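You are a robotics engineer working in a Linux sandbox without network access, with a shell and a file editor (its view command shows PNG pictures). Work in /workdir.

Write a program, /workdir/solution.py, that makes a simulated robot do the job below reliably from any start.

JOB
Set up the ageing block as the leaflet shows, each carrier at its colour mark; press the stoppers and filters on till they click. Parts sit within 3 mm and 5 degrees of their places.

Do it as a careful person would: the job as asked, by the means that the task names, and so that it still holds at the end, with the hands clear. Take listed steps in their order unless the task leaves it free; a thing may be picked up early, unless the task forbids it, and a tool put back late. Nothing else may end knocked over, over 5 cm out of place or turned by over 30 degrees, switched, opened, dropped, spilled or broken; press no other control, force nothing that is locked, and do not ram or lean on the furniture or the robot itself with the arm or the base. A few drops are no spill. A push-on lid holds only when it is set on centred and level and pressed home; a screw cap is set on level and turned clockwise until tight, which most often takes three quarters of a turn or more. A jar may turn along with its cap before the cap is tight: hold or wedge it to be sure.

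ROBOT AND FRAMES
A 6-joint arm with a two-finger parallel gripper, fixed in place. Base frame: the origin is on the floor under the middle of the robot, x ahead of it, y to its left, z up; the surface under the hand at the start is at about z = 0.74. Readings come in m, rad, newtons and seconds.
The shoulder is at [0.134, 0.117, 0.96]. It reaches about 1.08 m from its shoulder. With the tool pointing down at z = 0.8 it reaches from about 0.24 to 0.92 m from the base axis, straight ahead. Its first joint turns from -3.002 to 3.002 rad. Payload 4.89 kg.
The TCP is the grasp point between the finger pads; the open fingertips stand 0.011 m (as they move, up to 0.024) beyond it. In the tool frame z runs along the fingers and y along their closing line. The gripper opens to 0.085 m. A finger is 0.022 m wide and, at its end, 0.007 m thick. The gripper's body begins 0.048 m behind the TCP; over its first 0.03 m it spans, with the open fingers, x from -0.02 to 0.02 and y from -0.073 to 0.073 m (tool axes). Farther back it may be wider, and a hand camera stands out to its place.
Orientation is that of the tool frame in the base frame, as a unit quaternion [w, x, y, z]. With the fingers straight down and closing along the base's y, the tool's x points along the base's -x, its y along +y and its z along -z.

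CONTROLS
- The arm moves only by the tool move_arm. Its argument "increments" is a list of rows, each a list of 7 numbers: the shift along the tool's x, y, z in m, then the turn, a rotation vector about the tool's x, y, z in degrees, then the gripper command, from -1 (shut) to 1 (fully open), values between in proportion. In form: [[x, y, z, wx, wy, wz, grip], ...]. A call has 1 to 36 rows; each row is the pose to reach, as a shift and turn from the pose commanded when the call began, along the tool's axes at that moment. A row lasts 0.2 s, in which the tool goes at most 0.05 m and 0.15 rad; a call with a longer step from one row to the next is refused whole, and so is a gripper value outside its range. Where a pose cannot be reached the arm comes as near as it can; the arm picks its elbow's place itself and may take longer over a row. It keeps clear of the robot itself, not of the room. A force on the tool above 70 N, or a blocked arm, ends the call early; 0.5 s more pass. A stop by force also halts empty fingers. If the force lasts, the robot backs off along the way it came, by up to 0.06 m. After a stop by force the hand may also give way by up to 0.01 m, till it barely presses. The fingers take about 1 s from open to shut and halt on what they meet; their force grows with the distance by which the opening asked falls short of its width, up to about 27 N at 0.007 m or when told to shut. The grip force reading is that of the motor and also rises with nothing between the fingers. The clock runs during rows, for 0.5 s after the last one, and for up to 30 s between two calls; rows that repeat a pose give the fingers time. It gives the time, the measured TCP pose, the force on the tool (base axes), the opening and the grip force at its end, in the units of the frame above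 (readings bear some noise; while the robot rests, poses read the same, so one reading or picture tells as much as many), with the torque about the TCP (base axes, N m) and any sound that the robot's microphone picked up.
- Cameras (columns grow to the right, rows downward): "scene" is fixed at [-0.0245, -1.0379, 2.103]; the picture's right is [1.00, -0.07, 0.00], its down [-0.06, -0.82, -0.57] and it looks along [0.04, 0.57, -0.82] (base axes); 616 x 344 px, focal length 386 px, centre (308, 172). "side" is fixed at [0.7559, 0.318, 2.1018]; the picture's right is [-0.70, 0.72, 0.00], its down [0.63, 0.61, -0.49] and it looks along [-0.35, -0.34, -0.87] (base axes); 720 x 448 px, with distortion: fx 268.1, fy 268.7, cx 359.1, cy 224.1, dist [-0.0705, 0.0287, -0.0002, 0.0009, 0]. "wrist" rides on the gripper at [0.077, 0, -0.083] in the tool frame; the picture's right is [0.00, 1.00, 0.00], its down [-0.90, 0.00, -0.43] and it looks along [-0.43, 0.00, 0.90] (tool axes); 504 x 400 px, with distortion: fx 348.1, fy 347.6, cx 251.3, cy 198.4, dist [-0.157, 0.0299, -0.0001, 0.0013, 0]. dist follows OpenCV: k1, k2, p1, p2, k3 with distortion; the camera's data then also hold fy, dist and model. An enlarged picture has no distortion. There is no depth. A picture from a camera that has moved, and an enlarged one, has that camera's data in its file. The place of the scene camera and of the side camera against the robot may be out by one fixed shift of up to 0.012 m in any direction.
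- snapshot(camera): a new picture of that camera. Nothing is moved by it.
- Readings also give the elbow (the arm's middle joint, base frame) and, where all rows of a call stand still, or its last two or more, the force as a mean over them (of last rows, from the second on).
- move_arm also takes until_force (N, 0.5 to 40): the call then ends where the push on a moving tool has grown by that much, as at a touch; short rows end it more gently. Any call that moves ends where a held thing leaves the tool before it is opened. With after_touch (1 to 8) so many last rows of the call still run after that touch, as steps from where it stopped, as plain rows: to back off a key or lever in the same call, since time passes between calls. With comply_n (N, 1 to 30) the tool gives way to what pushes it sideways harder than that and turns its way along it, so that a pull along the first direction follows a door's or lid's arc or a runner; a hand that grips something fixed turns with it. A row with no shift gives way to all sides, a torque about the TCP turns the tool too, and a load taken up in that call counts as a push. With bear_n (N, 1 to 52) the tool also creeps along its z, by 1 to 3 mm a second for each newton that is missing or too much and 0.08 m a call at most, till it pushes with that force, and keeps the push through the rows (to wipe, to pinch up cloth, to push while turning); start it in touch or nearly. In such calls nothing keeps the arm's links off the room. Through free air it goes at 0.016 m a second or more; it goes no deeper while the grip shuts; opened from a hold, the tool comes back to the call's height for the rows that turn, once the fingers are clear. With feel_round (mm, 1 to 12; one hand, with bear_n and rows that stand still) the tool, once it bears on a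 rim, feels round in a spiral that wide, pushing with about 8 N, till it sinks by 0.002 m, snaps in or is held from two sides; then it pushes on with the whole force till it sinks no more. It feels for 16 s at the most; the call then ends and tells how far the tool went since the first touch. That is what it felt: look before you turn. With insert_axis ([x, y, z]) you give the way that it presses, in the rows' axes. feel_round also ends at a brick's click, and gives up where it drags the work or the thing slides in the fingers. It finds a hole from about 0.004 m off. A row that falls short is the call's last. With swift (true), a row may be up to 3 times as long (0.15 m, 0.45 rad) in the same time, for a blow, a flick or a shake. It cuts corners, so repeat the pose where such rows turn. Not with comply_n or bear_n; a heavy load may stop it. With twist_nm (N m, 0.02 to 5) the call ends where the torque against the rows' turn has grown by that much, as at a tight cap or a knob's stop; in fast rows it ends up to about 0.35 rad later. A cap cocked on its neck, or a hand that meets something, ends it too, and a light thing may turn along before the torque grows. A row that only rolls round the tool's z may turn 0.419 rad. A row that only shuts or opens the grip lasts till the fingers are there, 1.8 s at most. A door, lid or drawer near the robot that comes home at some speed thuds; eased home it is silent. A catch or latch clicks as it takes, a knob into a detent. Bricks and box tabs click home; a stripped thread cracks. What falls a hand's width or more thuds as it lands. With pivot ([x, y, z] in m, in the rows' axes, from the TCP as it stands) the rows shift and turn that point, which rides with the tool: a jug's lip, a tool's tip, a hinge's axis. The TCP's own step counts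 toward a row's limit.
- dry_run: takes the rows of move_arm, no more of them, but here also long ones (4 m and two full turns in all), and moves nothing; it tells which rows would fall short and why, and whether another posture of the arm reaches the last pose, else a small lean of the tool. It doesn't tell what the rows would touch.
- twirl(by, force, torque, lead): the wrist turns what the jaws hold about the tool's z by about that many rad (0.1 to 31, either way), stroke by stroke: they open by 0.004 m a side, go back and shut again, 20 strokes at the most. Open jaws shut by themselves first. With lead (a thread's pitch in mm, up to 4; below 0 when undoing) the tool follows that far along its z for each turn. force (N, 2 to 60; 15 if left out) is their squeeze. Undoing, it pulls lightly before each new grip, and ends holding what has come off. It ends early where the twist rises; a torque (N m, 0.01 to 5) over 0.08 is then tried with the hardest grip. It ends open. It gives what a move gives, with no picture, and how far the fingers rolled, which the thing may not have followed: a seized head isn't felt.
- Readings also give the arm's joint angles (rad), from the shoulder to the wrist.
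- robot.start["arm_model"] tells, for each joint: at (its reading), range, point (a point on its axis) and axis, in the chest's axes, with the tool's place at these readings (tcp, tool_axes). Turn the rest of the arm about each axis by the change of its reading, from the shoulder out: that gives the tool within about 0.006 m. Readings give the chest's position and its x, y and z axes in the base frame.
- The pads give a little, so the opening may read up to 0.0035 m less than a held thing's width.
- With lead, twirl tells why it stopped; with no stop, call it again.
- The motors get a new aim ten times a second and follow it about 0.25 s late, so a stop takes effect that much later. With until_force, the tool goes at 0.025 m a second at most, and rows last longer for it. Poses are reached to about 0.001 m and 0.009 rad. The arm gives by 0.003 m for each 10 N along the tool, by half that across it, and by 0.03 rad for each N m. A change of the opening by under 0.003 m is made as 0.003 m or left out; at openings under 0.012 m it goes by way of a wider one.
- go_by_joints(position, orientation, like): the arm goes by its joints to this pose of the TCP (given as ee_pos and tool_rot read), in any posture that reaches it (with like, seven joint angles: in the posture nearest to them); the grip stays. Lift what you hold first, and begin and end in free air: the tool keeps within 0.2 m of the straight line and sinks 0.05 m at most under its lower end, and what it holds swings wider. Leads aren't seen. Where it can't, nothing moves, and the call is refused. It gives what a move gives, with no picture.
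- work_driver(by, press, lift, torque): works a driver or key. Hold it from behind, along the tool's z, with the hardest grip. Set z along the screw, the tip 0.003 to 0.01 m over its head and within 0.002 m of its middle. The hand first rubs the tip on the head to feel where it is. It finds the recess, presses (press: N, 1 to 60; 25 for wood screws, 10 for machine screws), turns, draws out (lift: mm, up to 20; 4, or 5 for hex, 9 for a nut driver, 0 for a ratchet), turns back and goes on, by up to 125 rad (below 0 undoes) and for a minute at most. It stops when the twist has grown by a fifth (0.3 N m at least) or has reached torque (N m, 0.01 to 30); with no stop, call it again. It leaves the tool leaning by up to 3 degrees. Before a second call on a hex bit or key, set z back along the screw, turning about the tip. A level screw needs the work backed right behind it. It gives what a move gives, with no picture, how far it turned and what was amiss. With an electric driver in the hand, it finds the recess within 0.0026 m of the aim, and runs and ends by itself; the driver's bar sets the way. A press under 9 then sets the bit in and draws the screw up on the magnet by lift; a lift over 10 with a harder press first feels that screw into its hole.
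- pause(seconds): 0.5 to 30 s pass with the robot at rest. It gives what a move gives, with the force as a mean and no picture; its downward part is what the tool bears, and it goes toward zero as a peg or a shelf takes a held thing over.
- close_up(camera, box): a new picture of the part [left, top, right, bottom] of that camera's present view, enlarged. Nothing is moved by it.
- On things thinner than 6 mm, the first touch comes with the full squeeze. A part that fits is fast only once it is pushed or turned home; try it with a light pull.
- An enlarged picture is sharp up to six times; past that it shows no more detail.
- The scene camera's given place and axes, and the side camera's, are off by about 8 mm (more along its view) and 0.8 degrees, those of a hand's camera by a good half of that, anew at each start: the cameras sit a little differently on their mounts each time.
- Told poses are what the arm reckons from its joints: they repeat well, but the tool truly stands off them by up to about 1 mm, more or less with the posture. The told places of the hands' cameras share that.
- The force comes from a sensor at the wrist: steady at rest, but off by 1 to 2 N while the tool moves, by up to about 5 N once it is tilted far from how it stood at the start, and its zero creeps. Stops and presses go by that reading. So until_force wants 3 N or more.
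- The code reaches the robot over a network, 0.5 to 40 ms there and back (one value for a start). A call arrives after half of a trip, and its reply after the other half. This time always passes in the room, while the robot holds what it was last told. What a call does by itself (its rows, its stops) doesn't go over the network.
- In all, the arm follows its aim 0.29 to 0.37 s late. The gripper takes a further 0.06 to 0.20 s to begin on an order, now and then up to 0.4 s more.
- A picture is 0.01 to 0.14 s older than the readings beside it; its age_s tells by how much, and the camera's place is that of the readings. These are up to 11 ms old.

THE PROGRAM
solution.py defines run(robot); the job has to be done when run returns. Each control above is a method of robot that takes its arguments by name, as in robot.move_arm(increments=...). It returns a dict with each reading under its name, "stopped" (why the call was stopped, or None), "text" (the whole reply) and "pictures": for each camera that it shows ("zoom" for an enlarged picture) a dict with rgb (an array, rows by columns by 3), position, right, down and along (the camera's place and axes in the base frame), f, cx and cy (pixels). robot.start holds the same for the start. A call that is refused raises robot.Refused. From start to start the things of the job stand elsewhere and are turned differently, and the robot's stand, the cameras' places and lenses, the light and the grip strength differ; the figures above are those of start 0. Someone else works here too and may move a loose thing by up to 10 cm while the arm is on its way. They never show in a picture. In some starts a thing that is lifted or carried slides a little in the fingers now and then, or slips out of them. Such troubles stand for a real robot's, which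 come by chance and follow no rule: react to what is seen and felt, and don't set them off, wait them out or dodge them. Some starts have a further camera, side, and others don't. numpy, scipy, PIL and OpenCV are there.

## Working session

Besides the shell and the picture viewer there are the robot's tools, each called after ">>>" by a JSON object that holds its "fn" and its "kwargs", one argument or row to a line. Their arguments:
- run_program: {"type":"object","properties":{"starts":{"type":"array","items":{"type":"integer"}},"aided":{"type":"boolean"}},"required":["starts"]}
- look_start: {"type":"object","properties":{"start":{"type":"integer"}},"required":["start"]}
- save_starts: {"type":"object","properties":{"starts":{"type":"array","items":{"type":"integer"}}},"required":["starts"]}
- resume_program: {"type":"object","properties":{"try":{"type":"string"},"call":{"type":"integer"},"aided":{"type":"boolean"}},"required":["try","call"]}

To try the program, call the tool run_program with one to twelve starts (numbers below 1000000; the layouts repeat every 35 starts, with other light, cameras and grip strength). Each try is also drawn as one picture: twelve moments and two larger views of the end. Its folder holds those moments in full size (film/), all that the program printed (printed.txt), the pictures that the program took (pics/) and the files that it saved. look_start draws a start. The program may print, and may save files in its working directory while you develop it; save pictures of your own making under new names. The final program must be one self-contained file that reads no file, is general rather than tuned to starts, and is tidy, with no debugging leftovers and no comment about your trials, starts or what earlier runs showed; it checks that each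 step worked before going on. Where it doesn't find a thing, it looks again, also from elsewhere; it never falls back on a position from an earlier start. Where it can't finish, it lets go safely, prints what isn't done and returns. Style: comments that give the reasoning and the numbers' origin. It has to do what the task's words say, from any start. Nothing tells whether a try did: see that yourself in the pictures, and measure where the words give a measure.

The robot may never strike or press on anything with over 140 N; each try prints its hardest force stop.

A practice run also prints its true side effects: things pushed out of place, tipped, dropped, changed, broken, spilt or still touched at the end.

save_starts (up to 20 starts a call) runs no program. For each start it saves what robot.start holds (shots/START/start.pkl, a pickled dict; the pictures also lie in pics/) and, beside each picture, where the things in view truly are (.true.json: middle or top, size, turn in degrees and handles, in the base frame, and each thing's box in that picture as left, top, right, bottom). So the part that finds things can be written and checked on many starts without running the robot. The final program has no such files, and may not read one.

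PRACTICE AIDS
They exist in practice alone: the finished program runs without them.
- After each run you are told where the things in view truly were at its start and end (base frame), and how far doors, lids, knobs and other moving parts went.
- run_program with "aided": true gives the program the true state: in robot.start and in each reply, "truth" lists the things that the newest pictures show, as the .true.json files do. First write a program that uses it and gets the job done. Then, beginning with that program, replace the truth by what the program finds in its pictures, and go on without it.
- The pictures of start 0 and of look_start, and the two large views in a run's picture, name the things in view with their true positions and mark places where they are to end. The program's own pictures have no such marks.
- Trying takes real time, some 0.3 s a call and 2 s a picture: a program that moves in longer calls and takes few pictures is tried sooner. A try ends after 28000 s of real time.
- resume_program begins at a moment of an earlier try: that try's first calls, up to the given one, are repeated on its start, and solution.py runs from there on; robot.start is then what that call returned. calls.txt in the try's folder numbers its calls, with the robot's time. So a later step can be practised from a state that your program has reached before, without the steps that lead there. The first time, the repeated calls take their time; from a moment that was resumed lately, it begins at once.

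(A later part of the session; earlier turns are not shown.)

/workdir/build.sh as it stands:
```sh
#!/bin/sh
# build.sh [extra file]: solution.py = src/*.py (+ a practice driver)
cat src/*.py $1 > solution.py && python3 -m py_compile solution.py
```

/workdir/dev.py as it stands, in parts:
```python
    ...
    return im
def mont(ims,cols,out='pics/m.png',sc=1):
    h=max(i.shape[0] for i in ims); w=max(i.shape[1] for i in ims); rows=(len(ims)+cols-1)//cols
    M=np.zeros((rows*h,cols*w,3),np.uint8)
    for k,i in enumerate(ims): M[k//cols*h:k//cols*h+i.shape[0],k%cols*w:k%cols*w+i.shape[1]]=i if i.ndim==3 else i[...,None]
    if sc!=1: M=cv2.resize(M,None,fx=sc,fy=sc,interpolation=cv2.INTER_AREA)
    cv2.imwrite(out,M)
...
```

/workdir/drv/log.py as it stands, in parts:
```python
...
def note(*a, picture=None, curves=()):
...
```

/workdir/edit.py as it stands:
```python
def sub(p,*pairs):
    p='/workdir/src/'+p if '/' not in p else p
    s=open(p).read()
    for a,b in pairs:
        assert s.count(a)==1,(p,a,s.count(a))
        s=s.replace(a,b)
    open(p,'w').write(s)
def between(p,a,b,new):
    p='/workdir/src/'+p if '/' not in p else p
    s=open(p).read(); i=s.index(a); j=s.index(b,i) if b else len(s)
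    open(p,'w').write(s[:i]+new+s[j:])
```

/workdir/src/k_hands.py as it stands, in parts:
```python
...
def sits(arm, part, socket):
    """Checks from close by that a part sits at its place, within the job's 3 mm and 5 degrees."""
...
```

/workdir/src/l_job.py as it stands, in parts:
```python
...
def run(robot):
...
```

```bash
def sits(arm, part, socket):
    """Checks from close by that a part sits at its place, within the job's 3 mm and 5 degrees."""
    world, kind = arm.world, part.kind
    seat, tried = socket.seat(world.fixtures[BLOCK], kind), []
    for _ in range(2):
        pictures, sights = close_views(arm, part, seat, tried)
        tried += sights
        pose, shares = fit_part(world, part, Pose(seat.at, frame(UP, part.pose.axes[:, 1])), pictures)
        spin = min(angle(pose.axes[:, 1], sign * seat.axes[:, 1]) for sign in (-1, 1)) * (kind is CARRIER)
        note("sits", part, shares, (pose.at - seat.at) * 1000, angle(pose.axis, UP), spin, picture=pictures[0], curves=[kind.outline(pose, pictures[0].camera.at)])
        if shares.mean() > 0.45:
            part.pose = pose
            return norm(pose.at - seat.at) < 0.003 and angle(pose.axis, UP) < 4 and spin < 3.5
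    part.pose = None
    return False
EOF
cat > src/l_job.py <<'EOF'


# ---------------------------------------------------------------- the job

def candidates(world, kind, socket):
    """The loose parts that may go into this socket; a carrier has to have the hue of its mark."""
    return [part for part in world.parts if part.kind is kind and not part.placed and part.pose is not None
            and (kind is not CARRIER or part.hue @ socket.hue > 0.7)]


def lift_for(world, part):
    """How far a part has to be lifted to be free: further if it is in a hole of the block."""
    local = world.fixtures[BLOCK].inverse()(part.pose.at)
    in_hole = np.hypot(local[0] - BLOCK.holes[:, 0], local[1]).min() < 0.012
    return max(0.05, in_hole * (part.kind.seat + part.kind.sink + HOVER - local[2]))


def plan_aside(world, part, away_from=None):
    """The cheapest way to take a part to a free place."""
    start, best = Options(world, part, part.pose, 0.05), Plan(np.inf)
    for halt in halts(world, part, 180, away_from):
        plan = plan_move(start, Options(world, part, halt, 0.05), False, best.cost)
        best = plan if plan.grip else best
    return best


def make_room(world, part, seat):
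    """For a part that can't be taken: which part to move first, and how. A neighbour that is in
    the way is set aside; failing that, the part itself is fetched to where there is more room."""
    plan = plan_aside(world, part)
    if plan.grip:
        return part, plan
    near = sorted((other for other in world.parts if other is not part and not other.placed and other.pose is not None
                   and norm((other.pose.at - part.pose.at)[:2]) < 0.25), key=lambda other: norm(other.pose.at - part.pose.at))[:5]
    for count in (1, 2, 3):
        for skip in itertools.combinations(near, count):
            if plan_seating(world, part, seat, skip).grip:
                for other in skip:
                    plan = plan_aside(world, other, part.pose.at)
                    if plan.grip:
                        return other, plan
    raise Trouble(f"there is no way to get hold of the {part}")


def advance(arm, kind, socket, thorough):
    """One move toward filling a socket with a part of this kind; tells whether one now sits there."""
    world = arm.world
    if not candidates(world, kind, socket):
        look_round(arm, thorough)
    seat = socket.seat(world.fixtures[BLOCK], kind)
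    parts = candidates(world, kind, socket)
    if not parts:
        raise Trouble(f"no {kind.name} for it is to be seen")
    # The easiest part goes first, which makes room for the others.
    part = min(parts, key=lambda part: plan_seating(world, part, seat).cost) if len(parts) > 1 else parts[0]
    if not inspect(arm, part):
        look_round(arm)
        return False
    plan = plan_seating(world, part, seat)
    if not plan.grip:
        other, plan = make_room(world, part, seat)
        part = other
    note("plan", part, plan.cost, plan.seating, plan.grip.lean, angle(plan.pick.axis, -UP), angle(plan.drop.axis, -UP))
    take(arm, part, plan, lift_for(world, part))
    if not plan.seating:
        set_down(arm, plan.drop)
        if not inspect(arm, part):
            look_round(arm)
        return False
    seat_held(arm, socket)
    part.placed = sits(arm, part, socket)
    if part.placed:
        socket.parts[kind] = part
    return part.placed


def recover(arm):
    """After a step went wrong: sets down what is still held and brings the hand up, open."""
    if holding(arm):
        put_aside(arm)
    arm.held = None
    arm.line(Pose(*forward(arm.raised(arm.pose, CRUISE))[:2]), until_force=15)


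def fill(arm, kind, socket):
    """Tries till a part of this kind sits in the socket; tells whether it does."""
    troubles = 0
    for _ in range(12):
        try:
            if advance(arm, kind, socket, troubles):
                return True
        except Trouble as trouble:
            print(f"{kind.name} for {socket.name}: {trouble}")
            troubles += 1
            try:
                recover(arm)
            except Trouble as trouble:
                print(f"while clearing the hand: {trouble}")
            if troubles > 4:
                break
    return False


def set_up(arm, steps):
    """Finds everything, and works off the list of steps."""
    world = arm.world
    world.move_block(find_block(arm))
    # Till the camera is calibrated, a first survey only serves to keep the arm off tall things.
    world.cloud = stereo_cloud(survey(arm, bearing(world.fixtures[BLOCK].at)))
    map_clutter(world)
    block, pictures = calibrate(arm, world.fixtures[BLOCK])
    world.move_block(block)
    pictures += look_round(arm)
    for _, socket in steps:
        # The marks are on the front of the block's base, in line with the bores.
        mark = grid(socket.x + span(-0.008, 0.008, 0.004), (-0.046, -0.043, -0.040), (-0.045,))
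        socket.hue = hue(world, pictures, world.fixtures[BLOCK](mark))
    for kind, socket in list(steps):
        # A part can only go onto the one before it.
        if all(other is not socket for _, other in steps[:steps.index((kind, socket))]) and fill(arm, kind, socket):
            steps.remove((kind, socket))


def run(robot):
    world = World()
    arm = Arm(robot, world)
    *bores, hole = [Socket(name, x) for name, x in zip(("bore 1", "bore 2", "bore 3", "the small hole"), BLOCK.holes[:, 0])]
    # The leaflet's order.
    steps = [(THERMOMETER, hole)] + [(kind, bore) for kind in (TUBE, CARRIER, STOPPER, FILTER) for bore in bores]
    world.parts = [Part(kind) for kind, _ in steps]
    try:
        set_up(arm, steps)
        recover(arm)
    except Trouble as trouble:
        print(f"stopped: {trouble}")
    print("Not done: " + ", ".join(f"{kind.name} in {socket.name}" for kind, socket in steps) if steps else "All is set up.")
EOF
python3 - <<'EOF'
import sys; sys.path.insert(0,'/workdir')
from edit import *
sub('f_motion.py',("- self.joints) @ [1, 1, 0.7, 0.4, 0.4, 0.3]","- self.joints) @ EFFORT"),
("AIM_HIGH = 9.5\n","AIM_HIGH = 9.5\n# How much a turn of each joint counts in choosing among poses.\nEFFORT = np.array([1, 1, 0.7, 0.4, 0.4, 0.3])\n"))
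EOF
cat > drv/log.py <<'EOF'


import os, time, sys
_LOG = open("log.txt", "w"); _N = [0]; _R = [None]; _T0 = time.time()
np.set_printoptions(precision=3, suppress=True, linewidth=200)
def note(*a, picture=None, curves=()):
    tag = ""
    if picture is not None:
        _N[0] += 1; tag = f"[n{_N[0]:03d}]"
        im = picture.rgb[:, :, ::-1].copy(); im[~picture.open] = im[~picture.open] * 0.7
        for p, _, seen in curves:
            for u in picture.project(p[seen]):
                if np.abs(u).max() < 3000: cv2.circle(im, (int(u[0] * 8), int(u[1] * 8)), 8, (0, 0, 255), -1, cv2.LINE_AA, 3)
        cv2.putText(im, f"{tag} {a[0]}", (3, 16), 0, .55, (0, 255, 255)); cv2.imwrite(f"n{_N[0]:03d}.jpg", im)
    print(f"{_R[0].reading['time']:.0f}", *[f"{v:.4g}" if isinstance(v, (float, np.floating)) else v for v in a], tag, file=_LOG, flush=True)
_init = Arm.__init__
def _arm(s, *a): _init(s, *a); _R[0] = s
Arm.__init__ = _arm
_rows = Arm.rows
def _logged(s, poses, rest=1, **o):
    r = _rows(s, poses, rest, **o)
    if s.reading.get("heard") or (r and "until_force" not in o): note("!!", s.reading.get("heard"), r, s.pose.at, s.opening)
    return r
Arm.rows = _logged
_ti = Trouble.__init__
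def _trouble(s, m): _ti(s, m); note("TROUBLE", m)
Trouble.__init__ = _trouble
_run = run
def run(robot):
    _run(robot); note("end", time.time() - _T0)
EOF
echo 'def note(*a,**k): pass' >> dev.py; ./build.sh drv/log.py && echo built
```

```text
built
```

>>> {"fn": "run_program", "kwargs": {
  "starts": [4]
}}

```text
start 4: the program ran to its end; ended at 935 s after 492 calls; force stops 0; side effects: none; picture: runs/013_start4/film.png
truly, at the start (base frame, m): ageing block middle [0.757, 0.198, 0.768], turned -92.0 degrees; ageing tube middle [0.625, 0.223, 0.795], turned -34.0 degrees; specimen carrier middle [0.715, -0.067, 0.823], turned -90.0 degrees; ageing tube middle [0.594, 0.281, 0.795], turned 3.0 degrees; specimen carrier middle [0.715, -0.137, 0.823], turned -90.0 degrees; ageing tube middle [0.558, 0.343, 0.795], turned -124.0 degrees; specimen carrier middle [0.715, 0.003, 0.823], turned -90.0 degrees; dial thermometer middle [0.53, -0.064, 0.749], turned 15.0 degrees; bored stopper middle [0.792, 0.427, 0.754], turned -153.0 degrees; air filter middle [0.845, -0.212, 0.752], turned -160.0 degrees; bored stopper middle [0.664, 0.541, 0.762], turned 32.0 degrees; air filter middle [0.554, -0.17, 0.752], turned 173.0 degrees; bored stopper middle [0.628, 0.083, 0.754], turned -81.0 degrees; air filter middle [0.856, -0.111, 0.752], turned -49.0 degrees; carrier board middle [0.67, -0.097, 0.759], turned -90.0 degrees; blue plug middle [0.606, -0.301, 0.746], turned 1.0 degrees
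truly, at the end (base frame, m): ageing block middle [0.757, 0.198, 0.768], turned -92.0 degrees; ageing tube middle [0.757, 0.16, 0.807], turned -45.0 degrees; specimen carrier middle [0.76, 0.28, 0.831], turned -90.0 degrees; ageing tube middle [0.76, 0.28, 0.807], turned 0.0 degrees; specimen carrier middle [0.76, 0.22, 0.831], turned -91.0 degrees; ageing tube middle [0.759, 0.221, 0.807], turned -141.0 degrees; specimen carrier middle [0.758, 0.16, 0.831], turned -91.0 degrees; dial thermometer middle [0.755, 0.109, 0.795], turned 142.0 degrees; bored stopper middle [0.757, 0.16, 0.862], turned 180.0 degrees; air filter middle [0.76, 0.28, 0.906], turned -125.0 degrees; bored stopper middle [0.759, 0.221, 0.862], turned 27.0 degrees; air filter middle [0.758, 0.16, 0.906], turned -151.0 degrees; bored stopper middle [0.76, 0.28, 0.862], turned -56.0 degrees; air filter middle [0.76, 0.22, 0.906], turned -28.0 degrees; ageing leaflet middle [0.934, 0.183, 0.873], turned -90.0 degrees; carrier board middle [0.67, -0.097, 0.759], turned -90.0 degrees
truly, parts that move: brown kit box right lid wing turns from 90 (shut) to 0 (open) degrees: 0 at the start, 0 to 0 on the way, 0 at the end; brown kit box lid flap turns from 90 (shut) to 0 (open) degrees: 0 at the start, 0 to 0 on the way, 0 at the end
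All is set up.
```

```bash
cd /workdir
ls runs/013_start4 | head -8; cut -c1-170 runs/013_start4/log.txt | head -150
```

```text
calls.txt
film
film.png
log.txt
n001.jpg
n002.jpg
n003.jpg
n004.jpg
88 candidate carrier 0.8956 [0.715 0.003 0.823] 
108 inspect carrier 0.9405 [0.714 0.003 0.823] 0.08569 0.0004856 
108 candidate carrier 0.895 [ 0.714 -0.067  0.823] 
119 inspect carrier 0.882 [ 0.715 -0.067  0.823] 0.1532 0.0007827 
119 candidate carrier 0.7797 [ 0.714 -0.137  0.824] 
129 inspect carrier 0.8912 [ 0.714 -0.137  0.824] 0.2232 0.0005527 
129 candidate filter 1.086 [ 0.554 -0.17   0.753] 
140 inspect filter 1.221 [ 0.553 -0.17   0.752] 0.1715 0.001405 
140 candidate filter 1.159 [ 0.845 -0.213  0.753] 
151 inspect filter 1.22 [ 0.845 -0.212  0.751] 0.1155 0.00122 
151 candidate filter 1.155 [ 0.856 -0.11   0.751] 
161 inspect filter 1.231 [ 0.856 -0.111  0.752] 0.2207 0.0008262 
161 candidate stopper 1.216 [0.628 0.083 0.754] 
173 inspect stopper 1.016 [0.628 0.083 0.754] 0.1596 0.0006828 
173 candidate stopper 1.185 [0.665 0.542 0.762] 
184 inspect stopper 1.026 [0.664 0.542 0.762] 0.2947 0.001137 
184 candidate stopper 1.131 [0.792 0.427 0.754] 
195 inspect stopper 0.9876 [0.792 0.427 0.754] 0.2349 0.0003494 
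195 candidate tube 1.008 [0.559 0.345 0.793] 
210 inspect tube 1.106 [0.557 0.344 0.795] 0.07432 0.003592 
210 candidate tube 1.062 [0.626 0.223 0.795] 
224 inspect tube 1.027 [0.625 0.223 0.795] 0.04286 0.001061 
224 candidate tube 1.055 [0.594 0.282 0.795] 
237 inspect tube 1.047 [0.593 0.282 0.795] 0.03269 0.001554 
237 candidate thermometer 0.4609 [ 0.529 -0.065  0.749] 
252 inspect thermometer 0.5843 [ 0.53  -0.064  0.748] 79.73 0.002435 
260 inspect thermometer 0.5918 [ 0.529 -0.064  0.749] 79.53 0.0004616 
260 plan thermometer 2.455 True -30 49.53 30 
268 hover thermometer [0.889] 0.0008516 1 [n001]
273 grip thermometer 0.0283 0.029 -30 [-1.6  0.2 -0.7] 
283 held thermometer 0.8673 [2.328 1.022 0.437] [ 0.344 -0.334 -0.276] first 0.8108 [n002]
283 target [0.967] [-0.061  0.052 -0.055] [-0.061  0.052] [n003]
287 rim 0.0444 [-0.6 -0.6  1.4] 
290 held thermometer 0.8576 [-0.969  0.449  0.417] [ 0.032  0.745 -0.204] first 0.8576 [n004]
290 target [0.981] [-0.171  0.288 -0.051] [-0.171  0.288] [n005]
303 push 6 -0.2323 [-0.6 -0.1  1.2] 0.0283 False True 
312 sits thermometer [0.931 0.944] [-0.156  0.177  0.02 ] 2.881 0 [n006]
320 inspect tube 1.118 [0.593 0.282 0.796] 0.1389 0.0002656 
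320 plan tube 0.002949 True 0 0.1389 5.263e-06 
327 hover tube [0.791] 0.0003962 1 [n007]
332 grip tube 0.0312 0.032 0 [-0.5  0.4  1.2] 
338 held tube 0.7485 [ 0.424  1.021 -0.25 ] [-0.801  0.13   1.102] first 0.7485 [n008]
338 target [0.995] [ 0.234  0.141 -0.101] [0.234 0.141] [n009]
351 push 6 0.4097 [0.2 0.1 1. ] 0.0312 False True 
362 sits tube [0.784 0.735] [ 0.266 -0.323  0.351] 0.1489 0 [n010]
368 inspect tube 1.071 [0.557 0.344 0.795] 0.1414 0.0004776 
368 plan tube 0.003194 True 0 0.1414 5.263e-06 
377 hover tube [0.833] 0.0003388 1 [n011]
382 grip tube 0.0319 0.032 0 [0.2 0.6 0.7] 
388 held tube 0.7676 [-0.45   0.77   0.061] [-0.532 -0.023  0.108] first 0.7676 [n012]
388 target [0.969] [-0.325  0.024 -0.038] [-0.325  0.024] [n013]
401 push 6 0.3303 [-0.2  0.8  1.2] 0.0319 False True 
412 sits tube [0.816 0.68 ] [0.697 0.695 0.243] 0.1484 0 [n014]
418 inspect tube 1.042 [0.625 0.223 0.795] 0.2294 0.0005642 
418 plan tube 0.009237 True 0 0.2294 5.263e-06 
426 hover tube [0.835] 0.0003186 1 [n015]
431 grip tube 0.0312 0.032 0 [-0.2 -0.3  1.5] 
437 held tube 0.7162 [-0.073  0.602  0.79 ] [-0.397  0.084  0.338] first 0.7162 [n016]
437 target [0.859] [-0.193 -0.17  -0.031] [-0.193 -0.17 ] [n017]
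450 push 6 0.6339 [-0.4 -0.1  1.3] 0.0312 False True 
461 sits tube [0.783 0.681] [-0.232 -0.08   0.469] 0.1934 0 [n018]
466 inspect carrier 0.8834 [ 0.715 -0.067  0.823] 0.159 0.0002172 
466 plan carrier 0.05369 True 0 0.159 5.263e-06 
473 hover carrier [0.833] 0.0001404 1 [n019]
478 grip carrier 0.0076 0.008 0 [-1.   0.6  0.5] 
485 held carrier 0.6798 [-0.113  0.334 -2.589] [ 0.005 -0.378 -0.862] first 0.6798 [n020]
485 target [0.985] [ 0.065 -0.081 -0.036] [ 0.263 -0.279] [n021]
501 push 6 0.834 [0.  0.8 1.1] 0.0076 False True 
511 sits carrier [0.709 0.676] [ 0.091 -0.312  0.226] 0.2576 0.264 [n022]
517 inspect carrier 0.8906 [ 0.715 -0.137  0.823] 0.1966 0.0004133 
517 plan carrier 0.05685 True 0 0.1966 5.263e-06 
524 hover carrier [0.808] 0.0002853 1 [n023]
528 grip carrier 0.0076 0.008 0 [-0.3 -0.1  0.8] 
535 held carrier 0.667 [-0.128  0.342  0.014] [-0.003 -0.089 -1.363] first 0.667 [n024]
535 target [0.965] [-0.405 -0.228 -0.03 ] [0.164 0.404] [n025]
552 push 6 0.2498 [-0.5 -0.1  1.9] 0.0076 False True 
561 sits carrier [0.661 0.583] [-0.331 -0.181  0.097] 0.1534 0.3644 [n026]
567 inspect carrier 0.8974 [0.715 0.003 0.824] 0.1312 0.000316 
567 plan carrier 0.02532 True 0 0.1312 5.263e-06 
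574 hover carrier [0.808] 0.0004377 1 [n027]
578 grip carrier 0.0079 0.008 0 [-0.9  0.1  0.6] 
584 held carrier 0.7146 [ 0.081  0.624 -0.222] [-0.205 -0.17  -0.329] first 0.7146 [n028]
584 target [0.894] [-0.122 -0.315 -0.017] [-0.297 -0.218] [n029]
600 push 6 0.2218 [0.  0.6 0.7] 0.0079 False True 
611 sits carrier [0.669 0.609] [ 0.335 -0.557  0.468] 0.3108 0.6273 [n030]
621 inspect stopper 1.009 [0.628 0.083 0.754] 0.1932 0.0004241 
621 plan stopper 0.4571 True 0 0.1932 5.263e-06 
628 hover stopper [0.958] 7.297e-05 1 [n031]
633 grip stopper 0.0295 0.036 0 [-0.2 -0.2  2.3] 
639 held stopper 0.8482 [-0.885  1.011  1.598] [-0.078  0.899  0.496] first 0.8482 [n032]
639 target [0.727] [-0.144  0.055 -0.007] [-0.283 -0.01 ] [n033]
652 push 6 1.768 [-0.7 -0.2  0.8] 0.034 False True 
654 push 10 1.673 [-0.1 -0.7  1.2] 0.0336 False True 
656 push 15 1.568 [-0.4 -0.3  1.1] 0.0336 False True 
659 !! snap stopped in row 10: the force on the tool changed by as much as was asked; the commanded pose now lies on the row's line, as far along as the tool got [0.761 0
659 push 22 0.4663 [0.2 1.  1.9] 0.0336 True True 
669 sits stopper [0.841 0.904] [-0.114 -0.492 -0.579] 0.2361 0 [n034]
682 inspect stopper 1.003 [0.664 0.542 0.762] 0.1499 0.0002777 
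682 plan stopper 0.5167 True 0 0.1499 5.263e-06 
689 hover stopper [0.984] 0.0002754 1 [n035]
694 grip stopper 0.03 0.036 0 [-0.8 -0.5  1.4] 
700 held stopper 0.8662 [-0.644  0.752  0.962] [-0.025  0.17   0.031] first 0.8662 [n036]
700 target [0.71] [-0.007  0.081  0.02 ] [-0.505  0.012] [n037]
714 push 6 0.9941 [-0.8  0.3  0.8] 0.034 False True 
716 push 10 0.9988 [-0.6  0.6  1.5] 0.034 False True 
718 push 15 0.1975 [-0.2  0.3  1. ] 0.0336 False True 
721 !! snap stopped in row 10: the force on the tool changed by as much as was asked; the commanded pose now lies on the row's line, as far along as the tool got [0.759 0
721 push 22 -0.906 [0.4 0.  1.2] 0.0336 True True 
730 sits stopper [0.835 0.867] [ 0.36   0.515 -0.414] 0.3103 0 [n038]
737 inspect stopper 0.9908 [0.792 0.427 0.754] 0.2025 0.0002906 
737 plan stopper 0.9119 True -7.5 7.691 7.5 
746 hover stopper [0.98] 0.0004914 1 [n039]
750 grip stopper 0.0304 0.036 -7.5 [-0.7 -0.2  2. ] 
756 held stopper 0.8265 [-0.552  0.698  0.113] [ 0.151 -0.032  0.041] first 0.8265 [n040]
756 target [0.755] [-0.003 -0.274  0.002] [ 0.055 -0.532] [n041]
768 push 6 0.3735 [-0.7  0.3  1.3] 0.0352 False True 
770 push 10 0.4551 [-1.1 -0.3  1.3] 0.0352 False True 
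772 push 15 0.2663 [-0.3  0.1  2.1] 0.0352 False True 
774 !! snap stopped in row 11: the force on the tool changed by as much as was asked; the commanded pose now lies on the row's line, as far along as the tool got [0.757 0
774 push 22 -2.329 [-1.  -0.8 -0.9] 0.0348 True True 
784 sits stopper [0.824 0.887] [ 0.332  0.109 -0.507] 0.1391 0 [n042]
796 inspect filter 1.245 [ 0.845 -0.213  0.752] 0.1849 0.0007133 
796 plan filter 0.006768 True 0 0.1849 5.263e-06 
802 hover filter [0.967] 0.0003114 1 [n043]
807 grip filter 0.0236 0.024 0 [-0.5  0.4  0.3] 
814 held filter 0.8593 [0.348 0.664 0.152] [-0.061  0.658  0.508] first 0.8593 [n044]
814 target [0.747] [-0.519 -0.093 -0.   ] [-0.658 -0.158] [n045]
825 push 6 1.64 [-0.7  0.4  2.1] 0.0236 False True 
827 push 10 1.643 [-0.4  0.4  1.6] 0.0236 False True 
830 !! snap stopped in row 9: the force on the tool changed by as much as was asked; the commanded pose now lies on the row's line, as far along as the tool got [0.76  0.
830 push 15 0.3318 [-0.8  0.6  1.2] 0.0236 True True 
839 sits filter [0.938 0.955] [-0.258 -0.    -0.076] 0.3203 0 [n046]
846 inspect filter 1.238 [ 0.856 -0.11   0.752] 0.2201 0.0002246 
846 plan filter 0.006508 True 0 0.2201 5.263e-06 
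850 hover filter [0.97] 0.000257 1 [n047]
855 grip filter 0.024 0.024 0 [-0.3  0.2  0. ] 
861 held filter 0.8506 [-0.791  0.791  1.311] [ 0.002  2.153 -0.114] first 0.8059 [n048]
861 target [0.708] [0.331 0.025 0.03 ] [-0.166 -0.044] [n049]
872 push 6 2.743 [-0.2  0.5  1. ] 0.024 False True 
874 push 10 2.943 [-0.5  0.5  2. ] 0.024 False True 
876 !! snap stopped in row 8: the force on the tool changed by as much as was asked; the commanded pose now lies on the row's line, as far along as the tool got [0.758 0.
876 push 15 1.243 [-0.4  0.1  1.5] 0.024 True True 
885 sits filter [0.937 0.952] [1.102 0.428 0.395] 0.1959 0 [n050]
893 inspect filter 1.225 [ 0.553 -0.17   0.752] 0.1673 0.0002016 
893 plan filter 0.01235 True 0 0.1673 5.263e-06 
898 hover filter [0.958] 0.0006309 1 [n051]
903 grip filter 0.0236 0.024 0 [-0.8 -0.4  0.3] 
909 held filter 0.8014 [ 0.49   0.684 -0.145] [-0.014  0.333  0.04 ] first 0.8014 [n052]
909 target [0.683] [0.599 0.082 0.035] [ 0.657 -0.176] [n053]
921 push 6 1.21 [0.  0.2 1.2] 0.0236 False True 
```

View /workdir/runs/013_start4/film.png

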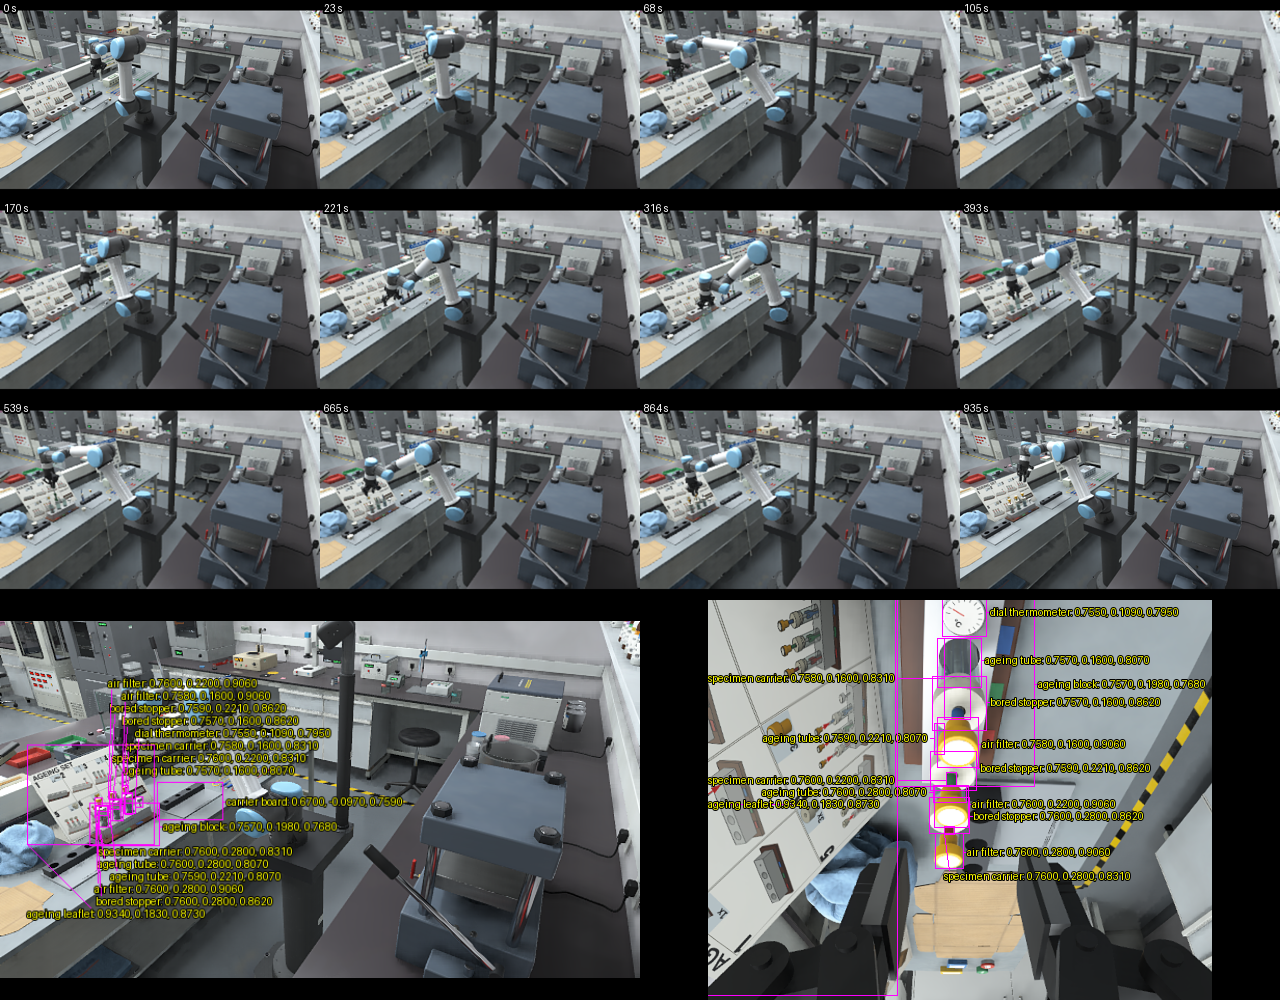

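```bash
cd /workdir && cat > show.py <<'EOF'
import sys,cv2,numpy as np,glob
# show.py run(s) n n n ... ; run as 013_4 ; [-s scale] [-c cols]
a=sys.argv[1:]; sc=1.0; cols=4; ims=[]; d=None
while a:
    x=a.pop(0)
    if x=='-s': sc=float(a.pop(0))
    elif x=='-c': cols=int(a.pop(0))
    elif '_' in x: r,s=x.split('_'); d=f'runs/{int(r):03d}_start{s}'
    else:
        im=cv2.imread(f'{d}/n{int(x):03d}.jpg'); cv2.putText(im,d[5:],(3,390),0,.5,(0,255,255)); ims.append(cv2.resize(im,None,fx=sc,fy=sc,interpolation=cv2.INTER_CUBIC if sc>1 else cv2.INTER_AREA))
h,w=ims[0].shape[:2]; cols=min(cols,len(ims)); M=np.zeros(((len(ims)+cols-1)//cols*h,cols*w,3),np.uint8)
for k,i in enumerate(ims): M[k//cols*h:k//cols*h+h,k%cols*w:k%cols*w+w]=i[:h,:w]
cv2.imwrite('pics/m.png',M)
EOF
python3 show.py -c 4 -s .9 13_4 2 4 8 20 32 44 33 45; tail -1 runs/013_start4/log.txt
```

```text
935 end 492.5 
```

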